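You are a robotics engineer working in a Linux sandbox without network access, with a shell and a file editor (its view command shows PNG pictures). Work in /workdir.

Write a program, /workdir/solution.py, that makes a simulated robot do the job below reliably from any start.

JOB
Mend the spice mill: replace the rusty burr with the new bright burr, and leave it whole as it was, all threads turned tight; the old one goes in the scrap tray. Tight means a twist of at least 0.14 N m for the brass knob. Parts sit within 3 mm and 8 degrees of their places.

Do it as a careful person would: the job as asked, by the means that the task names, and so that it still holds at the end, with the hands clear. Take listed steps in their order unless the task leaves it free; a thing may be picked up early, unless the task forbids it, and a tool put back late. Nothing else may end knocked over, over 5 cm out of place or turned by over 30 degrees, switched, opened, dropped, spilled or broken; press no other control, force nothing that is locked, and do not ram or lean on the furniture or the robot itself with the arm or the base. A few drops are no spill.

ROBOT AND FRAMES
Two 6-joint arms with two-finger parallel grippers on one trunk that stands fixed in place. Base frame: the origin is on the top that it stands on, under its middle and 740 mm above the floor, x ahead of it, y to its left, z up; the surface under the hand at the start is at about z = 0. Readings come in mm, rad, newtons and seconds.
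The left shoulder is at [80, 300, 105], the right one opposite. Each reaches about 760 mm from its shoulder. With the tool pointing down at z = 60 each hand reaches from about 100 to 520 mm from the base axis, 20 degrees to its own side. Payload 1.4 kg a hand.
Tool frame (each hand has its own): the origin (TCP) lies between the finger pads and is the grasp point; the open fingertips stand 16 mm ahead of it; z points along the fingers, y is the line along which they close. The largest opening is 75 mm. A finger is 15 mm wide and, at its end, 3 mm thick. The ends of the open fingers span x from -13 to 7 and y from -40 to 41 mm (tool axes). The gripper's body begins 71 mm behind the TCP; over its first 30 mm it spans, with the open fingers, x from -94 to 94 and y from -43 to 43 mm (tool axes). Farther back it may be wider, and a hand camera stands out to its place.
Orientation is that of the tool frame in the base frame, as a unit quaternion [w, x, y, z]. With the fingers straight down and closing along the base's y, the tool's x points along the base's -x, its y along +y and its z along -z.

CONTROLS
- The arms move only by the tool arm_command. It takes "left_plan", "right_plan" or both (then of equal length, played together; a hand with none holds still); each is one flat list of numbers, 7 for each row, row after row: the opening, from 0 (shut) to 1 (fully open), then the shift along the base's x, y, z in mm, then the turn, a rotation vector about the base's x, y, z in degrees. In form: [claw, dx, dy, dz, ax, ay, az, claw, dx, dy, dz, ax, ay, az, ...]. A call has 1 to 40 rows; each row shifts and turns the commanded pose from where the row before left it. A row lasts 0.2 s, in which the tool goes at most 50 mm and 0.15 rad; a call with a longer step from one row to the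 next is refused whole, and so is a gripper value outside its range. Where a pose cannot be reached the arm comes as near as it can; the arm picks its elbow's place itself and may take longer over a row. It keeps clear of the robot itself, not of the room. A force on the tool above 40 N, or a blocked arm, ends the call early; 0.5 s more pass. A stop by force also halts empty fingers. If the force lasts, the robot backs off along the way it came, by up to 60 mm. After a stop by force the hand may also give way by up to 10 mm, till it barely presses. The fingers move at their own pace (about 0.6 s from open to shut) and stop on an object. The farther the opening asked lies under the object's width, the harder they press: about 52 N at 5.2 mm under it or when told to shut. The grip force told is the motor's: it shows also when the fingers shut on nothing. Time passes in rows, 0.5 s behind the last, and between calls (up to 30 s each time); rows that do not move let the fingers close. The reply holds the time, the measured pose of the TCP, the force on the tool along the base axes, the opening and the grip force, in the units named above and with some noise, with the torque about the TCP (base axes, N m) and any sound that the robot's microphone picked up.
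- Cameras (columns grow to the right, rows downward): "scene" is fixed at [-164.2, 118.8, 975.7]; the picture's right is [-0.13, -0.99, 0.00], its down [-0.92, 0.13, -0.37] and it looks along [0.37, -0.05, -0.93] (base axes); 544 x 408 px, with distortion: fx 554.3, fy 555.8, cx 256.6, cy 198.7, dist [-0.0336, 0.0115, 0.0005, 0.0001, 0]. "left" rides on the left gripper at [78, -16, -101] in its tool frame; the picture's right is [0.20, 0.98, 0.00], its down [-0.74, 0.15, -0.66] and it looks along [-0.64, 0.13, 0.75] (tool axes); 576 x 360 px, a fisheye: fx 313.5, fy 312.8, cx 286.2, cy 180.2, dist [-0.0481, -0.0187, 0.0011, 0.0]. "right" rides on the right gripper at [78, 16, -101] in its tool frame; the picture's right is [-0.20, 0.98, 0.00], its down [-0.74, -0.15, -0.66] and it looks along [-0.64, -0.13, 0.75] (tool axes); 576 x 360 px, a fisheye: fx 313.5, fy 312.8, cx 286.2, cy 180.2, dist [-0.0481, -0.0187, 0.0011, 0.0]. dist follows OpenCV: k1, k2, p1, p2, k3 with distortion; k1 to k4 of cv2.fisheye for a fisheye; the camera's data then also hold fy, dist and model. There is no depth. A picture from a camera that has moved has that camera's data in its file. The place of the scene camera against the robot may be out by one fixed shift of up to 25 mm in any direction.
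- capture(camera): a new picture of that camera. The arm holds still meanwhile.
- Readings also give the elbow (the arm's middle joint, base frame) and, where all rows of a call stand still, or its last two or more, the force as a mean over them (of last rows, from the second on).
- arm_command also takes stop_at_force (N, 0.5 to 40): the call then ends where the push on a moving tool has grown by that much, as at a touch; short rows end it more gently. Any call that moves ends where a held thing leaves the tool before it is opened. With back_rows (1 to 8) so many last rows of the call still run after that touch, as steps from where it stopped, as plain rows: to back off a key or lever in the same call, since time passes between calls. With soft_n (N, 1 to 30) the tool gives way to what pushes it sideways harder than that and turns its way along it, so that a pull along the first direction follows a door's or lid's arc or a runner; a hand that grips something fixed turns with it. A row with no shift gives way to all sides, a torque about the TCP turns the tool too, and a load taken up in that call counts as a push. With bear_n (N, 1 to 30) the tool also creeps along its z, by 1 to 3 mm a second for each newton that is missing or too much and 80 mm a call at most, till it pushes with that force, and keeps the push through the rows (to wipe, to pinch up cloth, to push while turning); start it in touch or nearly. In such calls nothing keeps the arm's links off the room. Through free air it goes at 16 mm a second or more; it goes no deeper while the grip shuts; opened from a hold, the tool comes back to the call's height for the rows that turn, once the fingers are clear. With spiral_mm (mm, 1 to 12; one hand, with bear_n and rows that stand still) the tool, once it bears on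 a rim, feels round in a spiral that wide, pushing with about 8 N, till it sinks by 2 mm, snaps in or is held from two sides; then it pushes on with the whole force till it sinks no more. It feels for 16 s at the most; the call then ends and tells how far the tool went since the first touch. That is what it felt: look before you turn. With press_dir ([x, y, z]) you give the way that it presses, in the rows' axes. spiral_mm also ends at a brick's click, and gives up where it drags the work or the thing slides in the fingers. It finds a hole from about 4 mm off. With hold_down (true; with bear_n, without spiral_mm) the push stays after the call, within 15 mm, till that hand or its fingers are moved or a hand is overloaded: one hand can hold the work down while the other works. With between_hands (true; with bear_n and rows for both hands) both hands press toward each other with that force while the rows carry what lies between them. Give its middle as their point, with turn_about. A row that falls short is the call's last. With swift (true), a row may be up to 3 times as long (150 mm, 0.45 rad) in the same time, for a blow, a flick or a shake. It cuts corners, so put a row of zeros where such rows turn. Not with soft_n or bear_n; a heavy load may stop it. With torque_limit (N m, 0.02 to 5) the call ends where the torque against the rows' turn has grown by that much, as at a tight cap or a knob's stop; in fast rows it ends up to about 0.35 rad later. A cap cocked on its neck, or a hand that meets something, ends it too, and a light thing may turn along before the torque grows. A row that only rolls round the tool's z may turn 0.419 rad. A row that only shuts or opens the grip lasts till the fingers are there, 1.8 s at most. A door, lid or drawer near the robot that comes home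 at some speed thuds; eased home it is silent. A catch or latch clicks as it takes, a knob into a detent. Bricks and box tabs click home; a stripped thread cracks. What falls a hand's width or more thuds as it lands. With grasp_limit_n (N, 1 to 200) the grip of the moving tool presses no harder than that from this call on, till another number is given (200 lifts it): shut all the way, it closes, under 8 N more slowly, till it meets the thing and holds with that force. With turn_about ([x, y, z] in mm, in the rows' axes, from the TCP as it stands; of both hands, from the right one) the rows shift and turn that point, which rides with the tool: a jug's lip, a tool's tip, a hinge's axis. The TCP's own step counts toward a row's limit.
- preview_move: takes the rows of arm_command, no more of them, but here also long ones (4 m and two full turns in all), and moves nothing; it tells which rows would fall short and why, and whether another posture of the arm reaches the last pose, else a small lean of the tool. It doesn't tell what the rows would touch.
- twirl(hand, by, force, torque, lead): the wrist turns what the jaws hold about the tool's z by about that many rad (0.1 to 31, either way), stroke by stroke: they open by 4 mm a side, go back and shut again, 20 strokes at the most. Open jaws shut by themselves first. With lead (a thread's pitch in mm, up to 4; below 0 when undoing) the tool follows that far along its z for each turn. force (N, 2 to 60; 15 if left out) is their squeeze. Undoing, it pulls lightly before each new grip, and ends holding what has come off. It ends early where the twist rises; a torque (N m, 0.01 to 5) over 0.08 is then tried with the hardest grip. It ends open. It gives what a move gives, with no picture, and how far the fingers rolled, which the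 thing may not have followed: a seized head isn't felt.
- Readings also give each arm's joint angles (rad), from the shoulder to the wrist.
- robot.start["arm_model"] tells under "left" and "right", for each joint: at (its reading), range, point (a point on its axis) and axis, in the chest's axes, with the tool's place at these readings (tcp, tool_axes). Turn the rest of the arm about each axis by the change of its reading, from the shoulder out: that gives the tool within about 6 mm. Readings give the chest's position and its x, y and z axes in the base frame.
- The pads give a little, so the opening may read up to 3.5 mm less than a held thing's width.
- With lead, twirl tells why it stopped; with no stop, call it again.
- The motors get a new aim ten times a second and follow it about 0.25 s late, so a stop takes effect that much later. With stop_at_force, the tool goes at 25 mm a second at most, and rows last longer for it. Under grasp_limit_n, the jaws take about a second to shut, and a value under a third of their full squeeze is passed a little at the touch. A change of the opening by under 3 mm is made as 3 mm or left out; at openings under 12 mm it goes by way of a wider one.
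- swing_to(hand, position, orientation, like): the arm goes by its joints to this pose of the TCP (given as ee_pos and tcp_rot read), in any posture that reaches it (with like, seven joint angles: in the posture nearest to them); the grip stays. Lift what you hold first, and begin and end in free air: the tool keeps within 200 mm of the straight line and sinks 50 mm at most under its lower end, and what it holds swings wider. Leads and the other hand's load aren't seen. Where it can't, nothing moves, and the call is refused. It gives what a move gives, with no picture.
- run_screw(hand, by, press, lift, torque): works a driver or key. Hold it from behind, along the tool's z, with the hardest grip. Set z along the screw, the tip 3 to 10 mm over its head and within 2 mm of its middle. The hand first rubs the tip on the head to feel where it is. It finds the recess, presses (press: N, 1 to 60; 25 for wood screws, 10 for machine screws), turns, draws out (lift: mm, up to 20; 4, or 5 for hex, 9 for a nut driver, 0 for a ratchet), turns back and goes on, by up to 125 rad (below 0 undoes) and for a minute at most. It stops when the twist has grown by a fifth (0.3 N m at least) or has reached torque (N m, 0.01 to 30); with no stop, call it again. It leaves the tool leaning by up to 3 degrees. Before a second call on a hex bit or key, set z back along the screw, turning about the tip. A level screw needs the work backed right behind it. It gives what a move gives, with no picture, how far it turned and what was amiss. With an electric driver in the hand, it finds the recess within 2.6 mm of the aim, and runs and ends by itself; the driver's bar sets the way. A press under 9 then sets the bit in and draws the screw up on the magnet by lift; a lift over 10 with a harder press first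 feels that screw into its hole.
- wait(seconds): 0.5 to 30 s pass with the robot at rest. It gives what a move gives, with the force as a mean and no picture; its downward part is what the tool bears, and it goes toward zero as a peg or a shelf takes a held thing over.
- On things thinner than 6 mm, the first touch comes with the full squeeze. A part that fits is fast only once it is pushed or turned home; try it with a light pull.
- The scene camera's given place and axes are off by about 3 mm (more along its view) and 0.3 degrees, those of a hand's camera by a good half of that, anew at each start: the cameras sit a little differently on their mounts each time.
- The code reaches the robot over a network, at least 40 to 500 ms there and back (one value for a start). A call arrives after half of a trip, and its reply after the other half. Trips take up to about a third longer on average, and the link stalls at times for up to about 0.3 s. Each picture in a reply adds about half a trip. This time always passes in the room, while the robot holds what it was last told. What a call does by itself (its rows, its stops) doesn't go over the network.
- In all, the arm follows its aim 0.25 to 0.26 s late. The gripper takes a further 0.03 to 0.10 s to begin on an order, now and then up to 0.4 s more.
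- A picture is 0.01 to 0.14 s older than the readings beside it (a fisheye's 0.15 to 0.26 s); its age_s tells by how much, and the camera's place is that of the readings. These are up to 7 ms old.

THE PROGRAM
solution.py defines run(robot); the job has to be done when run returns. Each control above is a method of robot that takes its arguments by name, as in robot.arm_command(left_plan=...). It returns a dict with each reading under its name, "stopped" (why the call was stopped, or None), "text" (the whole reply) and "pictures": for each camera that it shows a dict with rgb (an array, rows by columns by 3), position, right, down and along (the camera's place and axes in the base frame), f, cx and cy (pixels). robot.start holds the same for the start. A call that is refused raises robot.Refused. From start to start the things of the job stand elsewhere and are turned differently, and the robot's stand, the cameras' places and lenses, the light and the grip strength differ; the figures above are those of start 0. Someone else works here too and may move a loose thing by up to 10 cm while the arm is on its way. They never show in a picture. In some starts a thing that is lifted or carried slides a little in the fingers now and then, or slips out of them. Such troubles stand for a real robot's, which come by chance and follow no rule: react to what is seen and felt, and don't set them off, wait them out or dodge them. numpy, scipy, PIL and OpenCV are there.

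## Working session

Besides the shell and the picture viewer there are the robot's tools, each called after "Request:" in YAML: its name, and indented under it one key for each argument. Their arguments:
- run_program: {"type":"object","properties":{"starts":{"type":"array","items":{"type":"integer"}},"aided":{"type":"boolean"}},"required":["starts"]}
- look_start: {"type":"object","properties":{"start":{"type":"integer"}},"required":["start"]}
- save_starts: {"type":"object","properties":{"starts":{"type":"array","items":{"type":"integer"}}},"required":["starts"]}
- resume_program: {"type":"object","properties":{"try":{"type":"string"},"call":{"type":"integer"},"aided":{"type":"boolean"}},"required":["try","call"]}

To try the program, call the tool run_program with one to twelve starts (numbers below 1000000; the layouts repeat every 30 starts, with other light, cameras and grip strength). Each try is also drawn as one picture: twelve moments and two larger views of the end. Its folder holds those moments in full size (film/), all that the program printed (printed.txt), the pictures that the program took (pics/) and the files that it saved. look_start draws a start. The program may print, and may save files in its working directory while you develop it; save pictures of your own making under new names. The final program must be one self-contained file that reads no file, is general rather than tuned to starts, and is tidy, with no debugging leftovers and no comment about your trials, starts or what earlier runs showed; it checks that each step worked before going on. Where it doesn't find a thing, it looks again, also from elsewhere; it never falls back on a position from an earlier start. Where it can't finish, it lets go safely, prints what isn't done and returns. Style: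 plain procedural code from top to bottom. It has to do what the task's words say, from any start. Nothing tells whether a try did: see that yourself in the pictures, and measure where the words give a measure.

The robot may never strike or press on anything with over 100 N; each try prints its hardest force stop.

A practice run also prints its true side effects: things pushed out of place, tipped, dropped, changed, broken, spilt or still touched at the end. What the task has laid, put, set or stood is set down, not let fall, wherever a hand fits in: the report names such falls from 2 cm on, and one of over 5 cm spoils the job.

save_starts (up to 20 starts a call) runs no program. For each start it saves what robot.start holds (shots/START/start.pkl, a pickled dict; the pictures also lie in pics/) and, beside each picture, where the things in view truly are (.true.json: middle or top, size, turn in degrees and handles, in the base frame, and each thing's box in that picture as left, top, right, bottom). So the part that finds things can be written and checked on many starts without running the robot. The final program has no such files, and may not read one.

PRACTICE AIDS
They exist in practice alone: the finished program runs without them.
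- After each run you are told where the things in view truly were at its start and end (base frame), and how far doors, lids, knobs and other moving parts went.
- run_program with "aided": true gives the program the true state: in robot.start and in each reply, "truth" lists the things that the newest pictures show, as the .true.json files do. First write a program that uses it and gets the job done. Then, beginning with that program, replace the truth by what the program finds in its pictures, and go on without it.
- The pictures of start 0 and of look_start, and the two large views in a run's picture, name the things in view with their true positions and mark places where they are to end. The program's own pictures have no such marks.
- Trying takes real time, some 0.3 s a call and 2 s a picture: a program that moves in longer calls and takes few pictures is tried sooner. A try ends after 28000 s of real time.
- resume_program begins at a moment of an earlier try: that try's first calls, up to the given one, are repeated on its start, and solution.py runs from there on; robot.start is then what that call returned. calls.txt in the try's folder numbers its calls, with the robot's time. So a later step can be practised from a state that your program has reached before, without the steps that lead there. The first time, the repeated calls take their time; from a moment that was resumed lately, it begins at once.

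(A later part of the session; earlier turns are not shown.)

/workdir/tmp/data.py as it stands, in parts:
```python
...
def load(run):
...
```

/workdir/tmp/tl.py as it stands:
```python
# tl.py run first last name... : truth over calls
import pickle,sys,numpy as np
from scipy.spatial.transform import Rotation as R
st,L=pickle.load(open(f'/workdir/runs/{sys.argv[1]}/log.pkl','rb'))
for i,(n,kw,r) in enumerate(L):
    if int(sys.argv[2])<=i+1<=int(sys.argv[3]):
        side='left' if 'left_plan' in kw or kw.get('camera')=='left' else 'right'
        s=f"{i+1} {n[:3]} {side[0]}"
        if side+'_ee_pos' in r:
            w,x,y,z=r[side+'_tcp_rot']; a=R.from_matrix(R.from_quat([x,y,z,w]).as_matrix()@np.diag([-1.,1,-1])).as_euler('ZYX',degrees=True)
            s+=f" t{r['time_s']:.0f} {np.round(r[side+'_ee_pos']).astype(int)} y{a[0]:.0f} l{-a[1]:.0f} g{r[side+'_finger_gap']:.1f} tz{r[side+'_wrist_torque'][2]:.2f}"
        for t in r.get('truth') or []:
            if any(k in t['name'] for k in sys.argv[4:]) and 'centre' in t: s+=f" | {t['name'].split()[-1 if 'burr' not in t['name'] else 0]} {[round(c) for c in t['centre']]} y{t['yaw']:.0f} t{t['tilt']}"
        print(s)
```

Request:
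run_program:
  starts: [1,7,25,0,13,10]
  aided: true

```text
start 1: the program ran to its end; ended at 960 s after 368 calls; force stops 0; side effects: none; picture: runs/026_start1/film.png
truly, at the start (base frame, mm): bright burr middle [262.0, 189.0, 36.0], turned 48.0 degrees; mill crank middle [235.0, -105.0, 123.0], turned -90.0 degrees; brass knob middle [235.0, -70.0, 124.0], turned -90.0 degrees; rusty burr middle [235.0, -70.0, 78.0], turned -90.0 degrees; scrap tray top [324.0, -160.0, 4.0], turned -90.0 degrees; scrap tray middle [324.0, -160.0, 13.0], turned -90.0 degrees; mill leaflet middle [530.0, -54.0, 133.0], turned -86.0 degrees
truly, at the end (base frame, mm): bright burr middle [235.0, -69.0, 78.0], turned 0.0 degrees; mill crank middle [236.0, -104.0, 123.0], turned -90.0 degrees; brass knob middle [235.0, -70.0, 124.0], turned -53.0 degrees; rusty burr middle [320.0, -165.0, 40.0], turned -156.0 degrees; scrap tray top [324.0, -160.0, 4.0], turned -90.0 degrees; scrap tray middle [324.0, -160.0, 13.0], turned -90.0 degrees

start 7: the program ran to its end; ended at 409 s after 153 calls; force stops 0; side effects: sm crank is still touched; sm knob is still touched; picture: runs/026_start7/film.png
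truly, at the start (base frame, mm): bright burr middle [161.0, 112.0, 36.0], turned 42.0 degrees; mill crank middle [185.0, -55.0, 123.0], turned -90.0 degrees; brass knob middle [185.0, -20.0, 124.0], turned -90.0 degrees; rusty burr middle [185.0, -20.0, 78.0], turned -90.0 degrees; scrap tray middle [177.0, -144.0, 13.0], turned -177.0 degrees; mill leaflet middle [471.0, 41.0, 133.0], turned -84.0 degrees
truly, at the end (base frame, mm): bright burr middle [161.0, 112.0, 36.0], turned 42.0 degrees; mill crank middle [184.0, -54.0, 132.0], turned -91.0 degrees; brass knob middle [185.0, -20.0, 130.0], turned 45.0 degrees; rusty burr middle [185.0, -20.0, 78.0], turned -91.0 degrees; scrap tray top [177.0, -144.0, 4.0], turned -177.0 degrees; scrap tray middle [177.0, -144.0, 13.0], turned -177.0 degrees; mill leaflet middle [471.0, 41.0, 133.0], turned -84.0 degrees
the knob slipped out of the fingers; trying again
the crank does not come up; trying again
the crank does not come up; trying again
the crank does not come up; trying again
the crank does not come up; trying again
the crank does not come up; trying again
)
                                                                ~~~~~~~~^^^^^^^^^^^^^
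  File "solution.py", line 1569, in attempt
    raise Trouble(step.__name__)
<run_path>.Trouble: take_off_crank

start 25: the program ran to its end; ended at 979 s after 398 calls; force stops 0; side effects: none; picture: runs/026_start25/film.png
truly, at the start (base frame, mm): bright burr middle [160.0, 93.0, 36.0], turned -67.0 degrees; mill crank middle [235.0, 45.0, 123.0], turned -90.0 degrees; brass knob middle [235.0, 80.0, 124.0], turned -90.0 degrees; rusty burr middle [235.0, 80.0, 78.0], turned -90.0 degrees; scrap tray top [167.0, -41.0, 4.0], turned 120.0 degrees; mill leaflet middle [539.0, -40.0, 133.0], turned -81.0 degrees; scrap tray middle [167.0, -41.0, 13.0], turned 120.0 degrees
truly, at the end (base frame, mm): bright burr middle [235.0, 80.0, 78.0], turned -107.0 degrees; mill crank middle [227.0, 257.0, 21.0], turned 30.0 degrees; brass knob middle [275.0, 300.0, 15.0], turned -172.0 degrees; rusty burr middle [165.0, -42.0, 40.0], turned 153.0 degrees; scrap tray top [167.0, -41.0, 4.0], turned 120.0 degrees; mill leaflet middle [539.0, -40.0, 133.0], turned -81.0 degrees; scrap tray middle [167.0, -41.0, 13.0], turned 120.0 degrees
the knob slipped out of the fingers; trying again
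the crank slipped out of the fingers; trying again
the crank cannot be found; trying again
the crank cannot be found; trying again
the crank cannot be found; trying again
the crank cannot be found; trying again
ep,*a)
                                                                ~~~~~~~~^^^^^^^^^^^^^
  File "solution.py", line 1569, in attempt
    raise Trouble(step.__name__)
<run_path>.Trouble: fit_crank

start 0: the program ran to its end; ended at 1224 s after 539 calls; force stops 0; side effects: none; picture: runs/026_start0/film.png
truly, at the start (base frame, mm): bright burr middle [243.0, 201.0, 36.0], turned -22.0 degrees; mill crank middle [135.0, 45.0, 123.0], turned -90.0 degrees; brass knob middle [135.0, 80.0, 124.0], turned -90.0 degrees; rusty burr middle [135.0, 80.0, 78.0], turned -90.0 degrees; scrap tray top [158.0, -58.0, 4.0], turned 78.0 degrees; mill leaflet middle [435.0, 152.0, 133.0], turned -86.0 degrees; scrap tray middle [158.0, -58.0, 13.0], turned 78.0 degrees
truly, at the end (base frame, mm): bright burr middle [135.0, 81.0, 78.0], turned -1.0 degrees; mill crank middle [135.0, 45.0, 123.0], turned -91.0 degrees; brass knob middle [135.0, 80.0, 124.0], turned -57.0 degrees; rusty burr middle [166.0, -60.0, 40.0], turned -179.0 degrees; scrap tray top [158.0, -58.0, 4.0], turned 78.0 degrees; mill leaflet middle [436.0, 151.0, 133.0], turned -87.0 degrees; scrap tray middle [158.0, -58.0, 13.0], turned 78.0 degrees
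the crank does not go onto the burr's square; trying again
the crank does not go onto the burr's square; trying again

start 13: the program ran to its end; ended at 1016 s after 413 calls; force stops 0; side effects: none; picture: runs/026_start13/film.png
truly, at the start (base frame, mm): bright burr middle [289.0, 57.0, 36.0], turned 107.0 degrees; mill crank middle [185.0, 45.0, 123.0], turned -90.0 degrees; brass knob middle [185.0, 80.0, 124.0], turned -90.0 degrees; rusty burr middle [185.0, 80.0, 78.0], turned -90.0 degrees; scrap tray top [190.0, -120.0, 4.0], turned -90.0 degrees; mill leaflet middle [487.0, 117.0, 133.0], turned -78.0 degrees; scrap tray middle [190.0, -120.0, 13.0], turned -90.0 degrees
truly, at the end (base frame, mm): bright burr middle [186.0, 80.0, 78.0], turned 91.0 degrees; mill crank middle [186.0, 45.0, 123.0], turned -89.0 degrees; brass knob middle [185.0, 80.0, 124.0], turned -74.0 degrees; rusty burr middle [190.0, -116.0, 40.0], turned -36.0 degrees; scrap tray top [190.0, -120.0, 4.0], turned -90.0 degrees; scrap tray middle [190.0, -120.0, 13.0], turned -90.0 degrees; mill leaflet middle [487.0, 117.0, 133.0], turned -78.0 degrees
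something is in the way of the crank; trying again
the fingers did not close on the crank; trying again
the fingers did not close on the crank; trying again

start 10: the program ran to its end; ended at 704 s after 302 calls; force stops 0; side effects: none; picture: runs/026_start10/film.png
truly, at the start (base frame, mm): bright burr middle [245.0, 328.0, 36.0], turned -45.0 degrees; mill crank middle [185.0, 95.0, 123.0], turned -90.0 degrees; brass knob middle [185.0, 130.0, 124.0], turned -90.0 degrees; rusty burr middle [185.0, 130.0, 78.0], turned -90.0 degrees; scrap tray top [190.0, -70.0, 4.0], turned -90.0 degrees; mill leaflet middle [515.0, 3.0, 133.0], turned -104.0 degrees; scrap tray middle [190.0, -70.0, 13.0], turned -90.0 degrees
truly, at the end (base frame, mm): bright burr middle [185.0, 130.0, 88.0], turned -93.0 degrees; mill crank middle [176.0, 432.0, 21.0], turned 100.0 degrees; brass knob middle [267.0, 41.0, 10.0], turned -180.0 degrees; rusty burr middle [188.0, -70.0, 40.0], turned -69.0 degrees; scrap tray top [190.0, -70.0, 4.0], turned -90.0 degrees; scrap tray middle [190.0, -70.0, 13.0], turned -90.0 degrees; mill leaflet middle [515.0, 3.0, 133.0], turned -104.0 degrees; grooved post middle [210.0, -780.0, 76.0], turned -90.0 degrees; grooved post middle [270.0, -780.0, 76.0], turned -90.0 degrees
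the bright burr is not seen in its seat; trying again
the bright burr is not seen in its seat; trying again
the bright burr is not seen in its seat; trying again
the bright burr is not seen in its seat; trying again
the bright burr is not seen in its seat; trying again
tep,*a)
                                                                ~~~~~~~~^^^^^^^^^^^^^
  File "solution.py", line 1569, in attempt
    raise Trouble(step.__name__)
<run_path>.Trouble: fit_burr
```

```bash
cd /workdir; sed -n '/== unscrew/,$p' runs/026_start7/dbg.txt | cut -c1-160 | head -24; python3 tmp/tl.py 026_start7 85 112 knob | cut -c1-150
```

```text
== unscrew_knob at call 37
#37 t106 > unscrew_knob()
 #43 sight_knob(right) = True 
 #102 choose_place(right knob <0.0 0.0 21.5 y180.0 t180.0> ((3.81 [ 180. -400.    0.]) (3) = <240.0 -260.0 0.0 y72.6 t0.0> TRUE [185.0, -20.0, 130.0] y70.0 t0
 #102 t296 > set_down(right <240.0 -260.0 0.0 y72.6 t0.0>)
   #103 STOP stopped in row 11 (right hand): the held thing left the tool; the commanded pose is now the measured one
  #103 set_down TROUBLE the knob slipped out of the fingers
 #103 unscrew_knob TROUBLE the knob slipped out of the fingers
#103 t299 > make_safe()
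#105 t303 > unscrew_knob()
 #105 t303 > find(knob)
  #114 spot_bore(view19) = <161.0 116.0 0.0 y0.0 t0.0> 
  #116 spot_bore(view20) = <159.0 113.0 0.0 y0.0 t0.0> 
  #116 square_yaw(view20 <159.0 113.0 0.0 y0.0 t0.0> (   )) = fit<158.8 113.5 -1.3 y37.6 t0.5> s0.64 n171 
== take_off_crank at call 116
#116 t331 > take_off_crank()
 #120 crank_turn((view21 view22)) = None 
 #122 crank_turn((view21 view22 view23)) = None 
 #124 crank_turn((view21 view22 view23 view24)) = -90.29 
 #124 t352 > pick(crank (0 10 20 30) <lambda>)
  #124 choose_grasp(crank (0 10 20 30) <lambda> None) = right cost 2.7 H<0.0 0.0 16.5 y0.0 t180.0> TRUE [185.0, -55.0, 123.0] y-90.0 t5
 #133 < pick = right TRUE [184.0, -55.0, 123.0] y-90.0 t5
 #133 foot(right) = <186.3 -17.4 104.0 y-90.2 t0.0> 
 #136 take_off_crank TROUBLE the crank does not come up
85 arm r t247 [186 -18 144] y165 l0 g28.4 tz-0.14 | knob [185, -20, 129] y29 t0
86 arm r t248 [186 -18 145] y166 l-0 g28.4 tz-0.07 | knob [185, -20, 129] y30 t0
87 arm r t250 [186 -18 145] y166 l-0 g28.4 tz-0.09 | knob [185, -20, 129] y30 t0
88 arm r t252 [186 -18 144] y166 l-0 g44.3 tz0.01 | knob [185, -20, 129] y30 t0
89 arm r t259 [186 -18 138] y-35 l0 g44.3 tz0.04 | knob [185, -20, 129] y30 t0
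90 arm r t260 [186 -18 140] y-34 l0 g44.3 tz-0.02 | knob [185, -20, 129] y30 t0
91 arm r t262 [186 -18 140] y-34 l0 g29.2 tz-0.04 | knob [185, -20, 129] y30 t0
92 arm r t269 [186 -18 143] y165 l-0 g29.2 tz-0.07 | knob [185, -20, 129] y-131 t0
93 arm r t271 [186 -19 143] y165 l-0 g29.2 tz-0.06 | knob [185, -20, 129] y-130 t0
94 arm r t272 [186 -19 143] y165 l-0 g29.2 tz-0.07 | knob [185, -20, 129] y-130 t0
95 arm r t274 [186 -18 143] y165 l-0 g43.9 tz0.00 | knob [185, -20, 129] y-130 t0
96 arm r t281 [183 -20 144] y-34 l-1 g43.9 tz0.03 | knob [185, -20, 129] y-130 t0
97 arm r t283 [185 -18 144] y-35 l-0 g43.9 tz0.00 | knob [185, -20, 129] y-130 t0
98 arm r t284 [184 -19 144] y-34 l0 g43.9 tz-0.02 | knob [185, -20, 129] y-130 t0
99 arm r t286 [185 -18 145] y-35 l0 g43.9 tz0.10 | knob [185, -20, 129] y-130 t0
100 arm r t288 [186 -17 145] y-35 l0 g28.8 tz0.03 | knob [185, -20, 129] y-130 t0
101 arm r t294 [186 -18 148] y166 l-0 g28.8 tz-0.06 | knob [185, -20, 130] y69 t0
102 arm r t296 [186 -19 148] y166 l-0 g28.8 tz-0.06 | knob [185, -20, 130] y70 t0
103 arm r t299 [ 240 -109  208] y133 l1 g0.0 tz0.05 | knob [185, -20, 130] y45 t0
104 arm r t301 [ 240 -109  208] y133 l1 g0.0 tz0.01 | knob [185, -20, 130] y45 t0
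105 arm r t303 [ 240 -109  208] y133 l1 g50.0 tz0.07 | knob [185, -20, 130] y45 t0
106 arm r t312 [ 291 -118  277] y-78 l-10 g50.0 tz0.06 | knob [185, -20, 130] y45 t0
107 arm r t314 [ 291 -118  277] y-78 l-10 g74.9 tz-0.03 | knob [185, -20, 130] y45 t0
108 cap r | knob [185, -20, 130] y45 t0
109 arm r t317 [216 -49 278] y-57 l-9 g74.9 tz0.00 | knob [185, -20, 130] y45 t0
110 cap r | knob [185, -20, 130] y45 t0
111 arm r t322 [ 306 -303  281] y-118 l-9 g74.9 tz0.05 | knob [185, -20, 130] y45 t0
112 cap r | knob [185, -20, 130] y45 t0
```

```bash
cd /workdir && sed -n '/== unscrew/,$p' runs/026_start25/dbg.txt | cut -c1-150 | grep -v 'spot_\|foot(' | head -70
```

```text
== unscrew_knob at call 34
#34 t84 > unscrew_knob()
 #39 sight_knob(left) = True 
 #127 choose_place(left knob <0.0 0.0 21.5 y-180.0 t180.0> ((3.36 [160. 180.   0.]) (3.24) = <220.0 220.0 0.0 y3.4 t0.0> TRUE [237.0, 75.0, 152.0] y-5
 #127 t336 > set_down(left <220.0 220.0 0.0 y3.4 t0.0>)
   #128 STOP stopped in row 9 (left hand): the held thing left the tool; the commanded pose is now the measured one
  #128 set_down TROUBLE the knob slipped out of the fingers
 #128 unscrew_knob TROUBLE the knob slipped out of the fingers
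#128 t339 > make_safe()
#130 t342 > unscrew_knob()
 #130 t342 > find(knob)
  #135 square_yaw(view17 <156.0 96.0 0.0 y0.0 t0.0> (   )) = fit<157.1 95.7 -3.2 y20.2 t0.3> s0.61 n222 
== take_off_crank at call 135
#135 t353 > take_off_crank()
 #139 crank_turn((view18 view19)) = -90.83 
 #139 t360 > pick(crank (0 10 20 30) <lambda>)
  #139 choose_grasp(crank (0 10 20 30) <lambda> None) = left cost 2.8 H<0.0 0.0 16.5 y-180.0 t180.0> TRUE [234.0, 45.0, 123.0] y-90.0 t5
 #147 < pick = left TRUE [234.0, 44.0, 123.0] y-90.0 t5
 #148 choose_place(left crank <1.3 0.9 13.6 y-179.4 t179.9> ((5.56 [160. 180.   0.]) (3.2) = <200.0 240.0 0.0 y36.2 t0.0> TRUE [234.0, 45.0, 154.0] y-
 #148 t378 > set_down(left <200.0 240.0 0.0 y36.2 t0.0>)
  #150 in_hand_look(left) = fit<201.8 239.5 23.9 y37.1 t6.1> s0.80 n210 
  #155 lower(left <200.0 240.0 0.0 y36.2 t0.0>) = 1.65 
  #158 relocate(crank view22) = True TRUE [225.0, 259.0, 21.0] y37.0 t0
== scrap_rusty_burr at call 158
#158 t396 > scrap_rusty_burr()
 #158 t396 > find_tray()
 #164 t414 > pick(rusty burr (20 15 25 30) serves)
   #164 choose_place(left rusty burr <16.4 0.0 45.1 y-132.3 t160.0> ((0 [162. -42.   4.]))) = <162.0 -42.0 4.0 y-119.4 t0.0> TRUE [234.0, 80.0, 78.0] 
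  #164 choose_grasp(rusty burr (20 15 25 30) serves None) = left cost 1.9 H<16.4 0.0 45.1 y-132.3 t160.0> TRUE [234.0, 80.0, 78.0] y-90.0 t0
 #174 < pick = left TRUE [235.0, 80.0, 78.0] y-92.0 t0
 #175 choose_place(left rusty burr <18.4 -0.1 44.3 y-132.6 t160.0> ((0 [162. -42.   4.]))) = <162.0 -42.0 4.0 y151.1 t0.0> TRUE [235.0, 81.0, 173.0] y
 #175 t439 > set_down(left <162.0 -42.0 4.0 y151.1 t0.0>)
  #177 in_hand_look(left) = fit<165.8 -42.0 30.0 y148.6 t1.2> s0.67 n249 
  #183 lower(left <162.0 -42.0 4.0 y151.1 t0.0>) = 1.10 
  #186 relocate(rusty burr view27) = True TRUE [165.0, -42.0, 40.0] y153.0 t0
== fit_burr at call 186
#186 t460 > fit_burr()
 #186 t460 > pick(bright burr (18 12 24 30) yaws)
  #186 choose_grasp(bright burr (18 12 24 30) yaws None) = left cost 3.2 H<17.6 0.0 54.2 y140.9 t162.0> TRUE [160.0, 93.0, 36.0] y-67.0 t0
   #189 square_yaw(view28 <164.0 93.0 0.0 y0.0 t0.0> (   )) = fit<162.6 92.8 0.2 y22.1 t0.2> s0.78 n209 
  #189 relocate(bright burr view28) = True TRUE [160.0, 93.0, 36.0] y-67.0 t0
 #193 < pick = left TRUE [160.0, 95.0, 36.0] y-70.0 t1
 #200 in_hand_look(left) = fit<237.3 79.9 127.6 y-14.0 t0.9> s0.41 n264 
 #206 in_hand_look(left) = fit<237.6 82.3 129.1 y-13.1 t1.2> s0.37 n262 
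 #215 in_hand_look(left) = fit<237.8 81.3 128.2 y-12.5 t1.3> s0.42 n264 
 #223 in_hand_look(left) = fit<229.7 82.5 130.2 y-10.8 t6.6> s0.41 n269 
 #232 in_hand_look(left) = fit<222.9 90.6 133.7 y-1.9 t22.4> s0.39 n259 
 #239 lower(left <237.2 79.9 42.0 y-0.6 t0.0>) = 0.02 
  #244 square_yaw(view35 <237.2 79.6 42.0 y0.0 t0.0> ( )) = fit<237.0 79.9 41.9 y70.1 t0.5> s0.61 n215 
  #246 square_yaw(view36 <236.5 79.8 42.0 y0.0 t0.0> ( )) = fit<236.5 79.9 40.8 y69.6 t0.6> s0.77 n201 
 #246 seen_on_mill(bright burr) = <236.5 79.8 41.3 y-110.1 t0.0> TRUE [235.0, 80.0, 78.0] y-107.0 t0
== fit_crank at call 246
#246 t565 > fit_crank()
 #246 t565 > pick(crank (0 10 20 30) <lambda>)
  #246 choose_grasp(crank (0 10 20 30) <lambda> None) = left cost 1.4 H<-0.0 0.1 16.2 y-180.0 t179.1> TRUE [225.0, 259.0, 21.0] y37.0 t0
  #249 relocate(crank view37) = True TRUE [225.0, 259.0, 21.0] y37.0 t0
 #255 < pick = left TRUE [223.0, 263.0, 21.0] y36.0 t0
   #256 STOP stopped in row 6 (left hand): the held thing left the tool; the commanded pose is now the measured one
 #256 fit_crank TROUBLE the crank slipped out of the fingers
#256 t584 > make_safe()
#258 t587 > fit_crank()
 #258 t587 > pick(crank (0 10 20 30) <lambda>)
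  #258 t587 > find(crank)
   #290 find TROUBLE the crank cannot be found
  #290 pick TROUBLE the crank cannot be found
 #290 fit_crank TROUBLE the crank cannot be found
#290 t678 > make_safe()
#292 t681 > fit_crank()
 #292 t681 > pick(crank (0 10 20 30) <lambda>)
  #292 t681 > find(crank)
```

```bash
cd /workdir && sed -n '/== fit_burr/,/== fit_knob/p' runs/026_start0/dbg.txt | cut -c1-130 | grep -v 'spot_\|choose_' | head -48; echo; sed -n '/== take_off/,/== scrap/p;/== fit_crank/,/== fit_knob/p' runs/026_start13/dbg.txt | cut -c1-140 | grep -v 'spot_'
```

```text
== fit_burr at call 206
#206 t500 > fit_burr()
 #206 t500 > pick(bright burr (18 12 24 30) yaws)
   #209 square_yaw(view34 <233.0 212.0 0.0 y0.0 t0.0> (   )) = fit<234.7 210.3 -3.1 y67.8 t0.5> s0.62 n254 
  #209 relocate(bright burr view34) = True TRUE [243.0, 201.0, 36.0] y-22.0 t0
 #215 < pick = left TRUE [246.0, 203.0, 36.0] y-24.0 t0
 #221 in_hand_look(left) = fit<131.8 79.6 136.2 y98.1 t1.8> s0.57 n246 
 #224 foot(left) = <131.9 79.9 115.5 y92.8 t0.2> 
  #226 foot(left) = <132.1 78.6 42.4 y92.0 t0.6> 
 #226 lower(left <132.8 79.4 42.0 y92.8 t0.0>) = 0.36 
 #226 foot(left) = <132.1 78.6 42.4 y92.0 t0.6> 
  #231 square_yaw(view37 <132.4 79.5 42.0 y0.0 t0.0> ( )) = fit<131.1 79.5 42.8 y81.0 t0.2> s0.66 n238 
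  #233 square_yaw(view38 <130.9 81.3 42.0 y0.0 t0.0> ( )) = fit<132.3 80.7 44.6 y29.1 t0.3> s0.37 n215 
  #235 square_yaw(view39 <131.3 81.5 42.0 y0.0 t0.0> ( )) = fit<129.8 80.9 40.7 y83.5 t0.6> s0.69 n187 
 #235 seen_on_mill(bright burr) = <131.3 81.5 41.8 y-97.8 t0.0> TRUE [135.0, 79.0, 78.0] y-8.0 t0
== fit_crank at call 235
#235 t557 > fit_crank()
 #235 t557 > pick(crank (0 10 20 30) <lambda>)
  #238 relocate(crank view40) = True TRUE [268.0, 409.0, 21.0] y31.0 t0
 #243 < pick = left TRUE [267.0, 413.0, 21.0] y30.0 t0
 #249 in_hand_look(left) = fit<136.7 81.3 132.6 y-99.4 t0.5> s0.59 n210 
 #256 foot(left) = <129.7 85.7 122.1 y-98.0 t1.4> 
 #260 in_hand_look(left) = fit<132.1 80.3 132.5 y-97.4 t1.4> s0.63 n215 
 #266 foot(left) = <134.7 72.9 110.7 y-98.1 t3.0> 
 #269 in_hand_look(left) = fit<131.5 82.2 131.6 y-94.4 t1.9> s0.64 n213 
 #273 foot(left) = <134.9 71.9 109.8 y-95.1 t2.8> 
 #276 in_hand_look(left) = fit<130.9 81.1 133.0 y-101.0 t2.2> s0.68 n214 
 #281 foot(left) = <134.5 71.9 111.0 y-101.2 t3.2> 
 #284 in_hand_look(left) = fit<131.1 82.0 133.9 y-91.6 t0.6> s0.67 n218 
 #291 foot(left) = <133.2 73.2 110.8 y-91.8 t2.4> 
 #295 in_hand_look(left) = fit<131.1 80.7 133.6 y-103.6 t0.9> s0.70 n214 
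 #300 foot(left) = <134.0 71.7 110.7 y-104.3 t3.2> 
 #302 t687 > set_down(left <220.0 400.0 0.0 y31.5 t0.0>)
  #304 in_hand_look(left) = fit<218.3 400.5 26.5 y32.2 t2.2> s0.78 n214 
   #308 foot(left) = <218.9 399.8 -5.3 y31.6 t0.1> 
  #308 lower(left <220.0 400.0 0.0 y31.5 t0.0>) = -5.25 
  #308 foot(left) = <218.9 399.8 -5.3 y31.6 t0.1> 
  #311 relocate(crank view49) = True TRUE [270.0, 408.0, 21.0] y29.0 t0
 #311 fit_crank TROUBLE the crank does not go onto the burr's square
#311 t704 > make_safe()
#313 t706 > fit_crank()
 #313 t706 > pick(crank (0 10 20 30) <lambda>)
  #316 relocate(crank view50) = True TRUE [270.0, 408.0, 21.0] y29.0 t0
 #323 < pick = left TRUE [269.0, 412.0, 21.0] y28.0 t0
 #328 in_hand_look(left) = fit<136.3 76.1 132.1 y-98.7 t0.8> s0.62 n203 
 #336 foot(left) = <135.5 73.1 110.7 y-98.0 t2.6> 
 #340 in_hand_look(left) = fit<133.4 81.0 134.5 y-97.1 t2.0> s0.63 n202 
 #343 foot(left) = <135.8 72.4 110.9 y-98.4 t2.7> 

== take_off_crank at call 136
#136 t388 > take_off_crank()
 #141 crank_turn((view18 view19)) = -89.66 
 #141 t399 > pick(crank (0 10 20 30) <lambda>)
  #141 choose_grasp(crank (0 10 20 30) <lambda> None) = left cost 2.6 H<0.0 0.0 16.5 y-180.0 t180.0> TRUE [185.0, 45.0, 123.0] y-90.0 t5
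 #151 < pick = left TRUE [184.0, 44.0, 123.0] y-90.0 t5
 #151 foot(left) = <194.2 77.2 104.0 y-89.7 t0.0> 
 #152 choose_place(left crank <-3.7 0.7 17.0 y179.8 t179.1> ((3.23 [180. 400.   0.]) (3.0) = <240.0 380.0 0.0 y24.2 t0.0> TRUE [182.0, 49.0,
 #152 t421 > set_down(left <240.0 380.0 0.0 y24.2 t0.0>)
  #154 in_hand_look(left) = fit<188.8 83.7 157.8 y-89.6 t2.9> s0.74 n190 
   #159 foot(left) = <211.4 250.9 97.3 y-24.4 t3.3> 
  #159 lower(left <240.0 380.0 0.0 y24.2 t0.0>) = 97.26 
  #160 set_down TROUBLE something is in the way of the crank
 #160 take_off_crank TROUBLE something is in the way of the crank
#160 t433 > make_safe()
#161 t434 > take_off_crank()
 #161 foot(left) = <205.9 202.5 151.8 y-40.8 t3.4> 
 #162 choose_place(left crank <-6.2 0.1 17.6 y179.6 t177.4> ((3.23 [180. 400.   0.]) (3.0) = <240.0 380.0 0.0 y24.3 t0.0> TRUE [221.0, 175.0
 #162 t435 > set_down(left <240.0 380.0 0.0 y24.3 t0.0>)
  #164 in_hand_look(left) = fit<244.1 375.1 31.8 y21.2 t1.6> s0.81 n195 
   #168 foot(left) = <238.9 380.9 -1.7 y24.6 t0.2> 
  #168 lower(left <240.0 380.0 0.0 y24.3 t0.0>) = -1.66 
  #168 foot(left) = <238.9 380.9 -1.7 y24.6 t0.2> 
  #171 relocate(crank view23) = True TRUE [262.0, 390.0, 21.0] y25.0 t0
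== scrap_rusty_burr at call 171
== fit_crank at call 244
#244 t592 > fit_crank()
 #244 t592 > pick(crank (0 10 20 30) <lambda>)
  #244 choose_grasp(crank (0 10 20 30) <lambda> None) = left cost 2.6 H<0.7 0.1 17.3 y180.0 t169.8> TRUE [262.0, 390.0, 21.0] y25.0 t0
  #248 relocate(crank view36) = True TRUE [262.0, 390.0, 21.0] y25.0 t0
  #257 pick TROUBLE the fingers did not close on the crank
 #257 fit_crank TROUBLE the fingers did not close on the crank
#257 t621 > make_safe()
#259 t624 > fit_crank()
 #259 t624 > pick(crank (0 10 20 30) <lambda>)
  #259 choose_grasp(crank (0 10 20 30) <lambda> None) = left cost 1.9 H<0.7 0.1 17.1 y180.0 t169.7> TRUE [262.0, 390.0, 21.0] y25.0 t0
  #262 relocate(crank view37) = True TRUE [262.0, 390.0, 21.0] y25.0 t0
  #269 pick TROUBLE the fingers did not close on the crank
 #269 fit_crank TROUBLE the fingers did not close on the crank
#269 t638 > make_safe()
#271 t641 > fit_crank()
 #271 t641 > pick(crank (0 10 20 30) <lambda>)
  #271 choose_grasp(crank (0 10 20 30) <lambda> None) = left cost 2.3 H<0.7 0.1 17.2 y180.0 t169.7> TRUE [262.0, 390.0, 21.0] y25.0 t0
  #274 relocate(crank view38) = True TRUE [262.0, 390.0, 21.0] y25.0 t0
 #282 < pick = left TRUE [262.0, 391.0, 21.0] y24.0 t0
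 #289 in_hand_look(left) = fit<192.9 78.4 131.9 y-81.1 t1.0> s0.76 n245 
 #294 foot(left) = <194.9 76.9 102.6 y-80.0 t0.9> 
 #294 foot(left) = <194.9 76.9 102.6 y-80.0 t0.9> 
 #294 foot(left) = <194.9 76.9 102.6 y-80.0 t0.9> 
 #296 foot(left) = <193.3 75.7 103.2 y-89.7 t0.8> 
== fit_knob at call 298
```

```bash
cd /workdir && sed -n '/== fit_burr/,$p' runs/026_start10/dbg.txt | cut -c1-130 | grep -v 'spot_\|choose_' | head -24; grep 'relocate(knob' runs/026_start10/dbg.txt; python3 tmp/tl.py 026_start10 188 215 bright | cut -c1-150
```

```text
== fit_burr at call 191
#191 t482 > fit_burr()
 #191 t482 > pick(bright burr (18 12 24 30) yaws)
   #194 square_yaw(view36 <242.0 332.0 0.0 y0.0 t0.0> (   )) = fit<244.0 332.7 -1.9 y47.7 t0.6> s0.64 n245 
  #194 relocate(bright burr view36) = True TRUE [245.0, 328.0, 36.0] y-45.0 t0
 #201 < pick = left TRUE [245.0, 329.0, 36.0] y-45.0 t1
 #206 in_hand_look(left) = fit<186.1 145.4 141.3 y-5.6 t22.5> s0.46 n301 
 #210 foot(left) = <183.0 131.6 125.5 y-0.1 t1.5> 
 #212 in_hand_look(left) = fit<183.7 114.8 132.9 y0.7 t14.5> s0.43 n309 
 #215 foot(left) = <182.6 130.8 125.5 y-0.5 t1.4> 
 #217 in_hand_look(left) = fit<184.4 146.5 139.9 y1.4 t22.3> s0.47 n302 
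 #220 foot(left) = <184.6 131.3 125.5 y-0.3 t1.2> 
 #222 in_hand_look(left) = fit<182.9 144.8 141.3 y0.4 t21.9> s0.47 n295 
 #226 foot(left) = <181.8 132.6 125.7 y-0.1 t1.5> 
 #228 in_hand_look(left) = fit<184.6 142.2 140.3 y1.3 t21.4> s0.48 n278 
 #231 foot(left) = <181.1 128.0 125.5 y-0.3 t1.5> 
 #233 in_hand_look(left) = fit<184.2 130.7 126.0 y-2.5 t2.5> s0.44 n302 
 #237 foot(left) = <180.3 131.1 125.6 y0.2 t1.2> 
 #239 in_hand_look(left) = fit<184.5 145.2 140.8 y-10.1 t21.6> s0.49 n304 
 #242 foot(left) = <183.7 133.3 125.5 y-0.7 t1.3> 
 #244 in_hand_look(left) = fit<183.3 146.0 140.4 y0.7 t22.0> s0.46 n297 
 #247 foot(left) = <186.0 127.7 113.7 y-0.8 t0.4> 
  #249 foot(left) = <185.6 125.5 51.9 y0.3 t2.4> 
 #249 lower(left <183.6 129.6 42.0 y-0.4 t0.0>) = 9.93 
  #143 relocate(knob view25) = True TRUE [267.0, 41.0, 10.0] y-180.0 t0
188 arm l t479 [187 -75  62] y-45 l23 g20.0 tz0.03 | bright [245, 328, 36] y-45 t0
189 arm l t480 [188 -75  62] y-46 l23 g40.0 tz0.02 | bright [245, 328, 36] y-45 t0
190 arm l t482 [170 -65 119] y-45 l25 g40.0 tz-0.10 | bright [245, 328, 36] y-45 t0
191 cap l | bright [245, 328, 36] y-45 t0
192 arm l t484 [170 -65 121] y-45 l25 g43.0 tz-0.11 | bright [245, 328, 36] y-45 t0
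193 arm l t489 [226 337 111] y-28 l21 g43.0 tz0.06 | bright [245, 328, 36] y-45 t0
194 cap l | bright [245, 328, 36] y-45 t0
195 arm l t490 [240 338  72] y-42 l19 g43.0 tz0.04 | bright [245, 328, 36] y-45 t0
196 arm l t492 [243 334  71] y-42 l19 g43.0 tz-0.08 | bright [245, 328, 36] y-45 t0
197 arm l t494 [243 335  71] y-42 l19 g43.0 tz-0.06 | bright [245, 328, 36] y-45 t0
198 arm l t495 [242 334  71] y-41 l19 g43.0 tz-0.07 | bright [245, 328, 36] y-45 t0
199 arm l t497 [247 330  48] y-41 l20 g43.0 tz-0.02 | bright [245, 328, 36] y-45 t0
200 arm l t498 [248 328  49] y-41 l20 g43.0 tz-0.05 | bright [245, 328, 36] y-45 t0
201 arm l t500 [248 328  48] y-41 l20 g21.4 tz-0.02 | bright [245, 329, 36] y-45 t1
202 arm l t502 [246 326  69] y-41 l20 g21.4 tz-0.01 | bright [243, 328, 57] y-45 t1
203 arm l t505 [182 157 198] y-89 l21 g21.4 tz-0.06 | bright [182, 162, 185] y-94 t1
204 cap l | bright [182, 162, 185] y-94 t1
205 arm l t507 [184 127 188] y-88 l20 g21.4 tz-0.06 | bright [184, 132, 174] y-93 t1
206 cap l | bright [184, 132, 174] y-93 t1
207 arm l t508 [182 127 178] y-88 l20 g21.4 tz-0.05 | bright [183, 132, 164] y-93 t2
208 arm l t510 [183 127 181] y-89 l21 g21.4 tz0.09 | bright [183, 132, 167] y-94 t1
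209 arm l t511 [182 127 181] y-89 l21 g21.4 tz-0.05 | bright [183, 132, 167] y-93 t1
210 arm l t514 [181 130 176] y-89 l22 g21.4 tz0.04 | bright [180, 135, 162] y-93 t0
211 arm l t515 [182 127 187] y-89 l21 g21.4 tz0.07 | bright [182, 132, 173] y-93 t1
212 cap l | bright [182, 132, 173] y-93 t1
213 arm l t517 [182 128 182] y-89 l20 g21.4 tz-0.08 | bright [182, 133, 168] y-94 t1
214 arm l t518 [182 127 181] y-89 l20 g21.4 tz-0.09 | bright [182, 132, 166] y-94 t1
215 arm l t521 [180 129 176] y-89 l21 g21.4 tz-0.02 | bright [181, 134, 162] y-94 t0
```

```bash
cd /workdir && python3 tmp/tl.py 026_start13 152 164 crank | cut -c1-150; python3 - <<'EOF'
import pickle,numpy as np
np.set_printoptions(suppress=True,linewidth=200,precision=1)
L=pickle.load(open('/workdir/runs/026_start13/log.pkl','rb'))[1]
print(L[152][2]['text'][:600]); print(np.degrees(L[151][2]['left_joint angles'])); print(np.array(L[152][1]['left_plan']).reshape(-1,7)[:12])
EOF
python3 tmp/tl.py 026_start13 247 258 crank | cut -c1-150; python3 tmp/tl.py 026_start13 275 283 crank | cut -c1-150
```

```text
152 arm l t421 [184  93 160] y-91 l-1 g27.4 tz-0.05 | crank [182, 49, 158] y-90 t6
153 arm l t422 [182  96 177] y-91 l0 g27.4 tz-0.06 | crank [178, 52, 177] y-90 t4
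154 cap l | crank [178, 52, 177] y-90 t4
155 arm l t427 [212 312  69] y-2 l2 g27.4 tz-0.03 | crank [252, 311, 75] y-1 t1
156 arm l t428 [212 312  69] y-2 l2 g27.4 tz-0.03 | crank [252, 311, 75] y-1 t1
157 arm l t428 [212 312  69] y-2 l2 g27.4 tz-0.05 | crank [252, 311, 74] y-1 t1
158 arm l t429 [212 312  69] y-2 l2 g27.4 tz-0.06 | crank [252, 311, 74] y-1 t1
159 arm l t431 [196 254 114] y-26 l0 g27.4 tz-0.06 | crank [232, 236, 117] y-24 t3
160 arm l t433 [193 214 168] y-40 l1 g27.4 tz-0.05 | crank [223, 186, 171] y-39 t3
161 arm l t434 [191 209 169] y-42 l0 g27.4 tz0.02 | crank [220, 180, 172] y-41 t4
162 arm l t435 [193 205 171] y-43 l0 g27.4 tz0.05 | crank [221, 175, 173] y-42 t4
163 arm l t439 [230 367  50] y20 l3 g27.4 tz-0.04 | crank [267, 382, 55] y21 t1
164 cap l | crank [267, 382, 55] y21 t1
time_s: 421.8
left_ee_pos: [181.7, 96.5, 177.2]
left_tcp_rot: [0.003, 0.713, 0.702, -0.003]
left_ft_force: [0.5, 0.3, -2.8]
left_wrist_torque: [0.01, -0.01, -0.06]
left_finger_gap: 27.4
left_grip_force: 53.9
left_joint angles: [1.114, 0.026, 0.0, 1.59, 1.52, 1.567, -0.473]
left_elbow: [71.8, 276.2, 368.9]
left hand out of reach, approached as far as the arm can: row 2 (row 2: joint 4 at its end (1 is at the shoulder); short by 21.0 mm and 0.07 rad)
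right_ee_pos: [192.9, -358.8, 193.4]
right_tcp_rot: [0.209, 0.212, 0.954, -0.04]
right_ft_force: [0.1, 0.3, 1.5]
right_wrist_torque: [-0.01, 0.0, -
[ 63.6   3.5   0.   93.4  84.7  89.7 -27.2]
[[ 0.  -1.9  7.5 25.2 -2.1 -2.   0.1]
 [ 0.  -0.2  0.6 18.  -4.  -2.4 -0.1]
 [ 0.   0.   0.   0.   0.   0.   0. ]
 [ 0.  14.  20.4 -7.2  1.2  1.4  7.6]
 [ 0.  11.8 14.3 -0.  -0.5  0.5  6.7]
 [ 0.  10.4 14.8 -0.  -0.5  0.5  6.7]
 [ 0.   9.8 16.2  0.1 -0.3  0.1  6.7]
 [ 0.   8.3 16.8  0.  -0.2  0.1  6.7]
 [ 0.   6.7 17.2 -0.  -0.2  0.   6.7]
 [ 0.   5.1 17.4 -0.  -0.2  0.   6.7]
 [ 0.   3.6 17.4 -0.1 -0.2  0.   6.7]
 [ 0.   2.  17.3 -0.1 -0.2 -0.   6.7]]
247 arm l t606 [212 372  68] y25 l10 g48.1 tz-0.02 | crank [262, 390, 21] y25 t0
248 cap l | crank [262, 390, 21] y25 t0
249 arm l t608 [221 372  40] y24 l9 g48.1 tz-0.03 | crank [262, 390, 21] y25 t0
250 arm l t610 [229 375  39] y25 l11 g48.1 tz-0.02 | crank [262, 390, 21] y25 t0
251 arm l t611 [229 375  39] y25 l10 g48.1 tz0.05 | crank [262, 390, 21] y25 t0
252 arm l t613 [228 374  39] y24 l10 g48.1 tz0.06 | crank [262, 390, 21] y25 t0
253 arm l t615 [227 373  39] y25 l10 g48.1 tz0.00 | crank [262, 390, 21] y25 t0
254 arm l t616 [230 375  25] y25 l10 g48.1 tz0.07 | crank [262, 390, 21] y25 t0
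255 arm l t618 [227 374  26] y25 l9 g48.1 tz0.02 | crank [262, 390, 21] y25 t0
256 arm l t620 [227 375  27] y24 l9 g0.0 tz0.07 | crank [262, 390, 21] y25 t0
257 arm l t621 [227 375  27] y24 l9 g48.3 tz0.07 | crank [262, 390, 21] y25 t0
258 arm l t623 [224 374  27] y24 l8 g48.3 tz0.00 | crank [262, 390, 21] y25 t0
275 arm l t647 [222 373  43] y25 l10 g48.5 tz0.01 | crank [262, 390, 21] y25 t0
276 arm l t648 [228 375  40] y25 l11 g48.5 tz0.05 | crank [262, 390, 21] y25 t0
277 arm l t649 [227 375  40] y25 l11 g48.5 tz0.02 | crank [262, 390, 21] y25 t0
278 arm l t651 [227 375  39] y25 l11 g48.5 tz0.03 | crank [262, 390, 21] y25 t0
279 arm l t653 [226 374  38] y25 l10 g48.5 tz0.02 | crank [262, 390, 21] y25 t0
280 arm l t655 [233 378  18] y25 l11 g48.5 tz-0.04 | crank [262, 390, 21] y25 t0
281 arm l t656 [236 379  17] y25 l12 g48.5 tz-0.02 | crank [262, 390, 21] y25 t0
282 arm l t658 [236 379  17] y25 l12 g27.2 tz-0.03 | crank [262, 391, 21] y24 t0
283 arm l t660 [240 381  43] y25 l12 g27.2 tz-0.04 | crank [266, 393, 46] y24 t0
```

```bash
cd /workdir && python3 tmp/tl.py 026_start0 259 274 crank bright| cut -c1-150; grep -n 'foot(left)\|< pick\|seen_on\|TROUBLE' runs/026_start0/dbg.txt | tail -12 | cut -c1-120
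```

```text
259 arm l t604 [128  66 156] y-102 l3 g27.3 tz0.01 | bright [135, 79, 78] y-8 t0 | crank [130, 48, 156] y-100 t1
260 cap l | bright [135, 79, 78] y-8 t0 | crank [130, 48, 156] y-100 t1
261 arm l t606 [125  72 156] y-103 l12 g27.3 tz-0.06 | bright [135, 79, 78] y-8 t0 | crank [126, 57, 159] y-101 t10
262 arm l t608 [124  71 154] y-103 l12 g27.3 tz-0.11 | bright [135, 79, 78] y-8 t0 | crank [125, 56, 156] y-101 t10
263 arm l t610 [123  72 148] y-103 l11 g27.3 tz-0.05 | bright [135, 79, 78] y-8 t0 | crank [125, 57, 150] y-101 t10
264 arm l t611 [124  72 147] y-104 l12 g27.3 tz0.08 | bright [135, 79, 78] y-8 t0 | crank [124, 57, 150] y-101 t11
265 arm l t613 [123  72 147] y-103 l12 g27.3 tz-0.05 | bright [135, 79, 78] y-8 t0 | crank [124, 57, 150] y-101 t11
266 arm l t619 [130  60 134] y-103 l7 g27.3 tz0.06 | bright [135, 80, 78] y-8 t1 | crank [132, 43, 136] y-101 t2
267 arm l t620 [131  62 142] y-103 l6 g27.3 tz0.03 | bright [135, 80, 78] y-8 t0 | crank [132, 45, 143] y-101 t1
268 arm l t621 [128  68 155] y-99 l4 g27.3 tz-0.07 | bright [135, 80, 78] y-8 t0 | crank [131, 50, 156] y-97 t1
269 cap l | bright [135, 80, 78] y-8 t0 | crank [131, 51, 156] y-97 t1
270 arm l t623 [123  72 156] y-100 l10 g27.3 tz-0.05 | bright [135, 80, 78] y-8 t0 | crank [126, 56, 157] y-97 t9
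271 arm l t624 [122  74 147] y-99 l10 g27.3 tz-0.09 | bright [135, 80, 78] y-8 t0 | crank [126, 59, 149] y-97 t9
272 arm l t626 [122  74 147] y-100 l10 g27.3 tz0.02 | bright [135, 80, 78] y-8 t0 | crank [126, 59, 149] y-97 t9
273 arm l t632 [130  59 134] y-99 l5 g27.3 tz0.09 | bright [135, 80, 78] y-8 t0 | crank [134, 42, 135] y-97 t1
274 arm l t634 [131  59 142] y-99 l4 g27.3 tz0.10 | bright [135, 80, 78] y-8 t0 | crank [134, 42, 142] y-97 t1
125:  #385 foot(left) = <219.4 398.8 -2.9 y31.4 t0.3> 
127: #388 fit_crank TROUBLE the crank does not go onto the burr's square
133: #399 < pick = left TRUE [269.0, 408.0, 21.0] y29.0 t0
135: #408 foot(left) = <136.3 73.3 110.7 y-98.3 t3.1> 
137: #416 foot(left) = <135.7 72.2 108.1 y-97.9 t2.8> 
139: #424 foot(left) = <136.8 73.0 110.5 y-95.3 t2.9> 
141: #433 foot(left) = <133.6 78.2 101.6 y-101.3 t0.5> 
142: #433 foot(left) = <133.6 78.2 101.6 y-101.3 t0.5> 
143: #433 foot(left) = <133.6 78.2 101.6 y-101.3 t0.5> 
144: #435 foot(left) = <135.1 79.0 101.8 y-86.4 t1.1> 
150: #444 < pick = left TRUE [266.0, 56.0, 10.0] y-157.0 t1
153:  #453 foot(left) = <132.3 83.4 125.5 y23.3 t1.7> 
```

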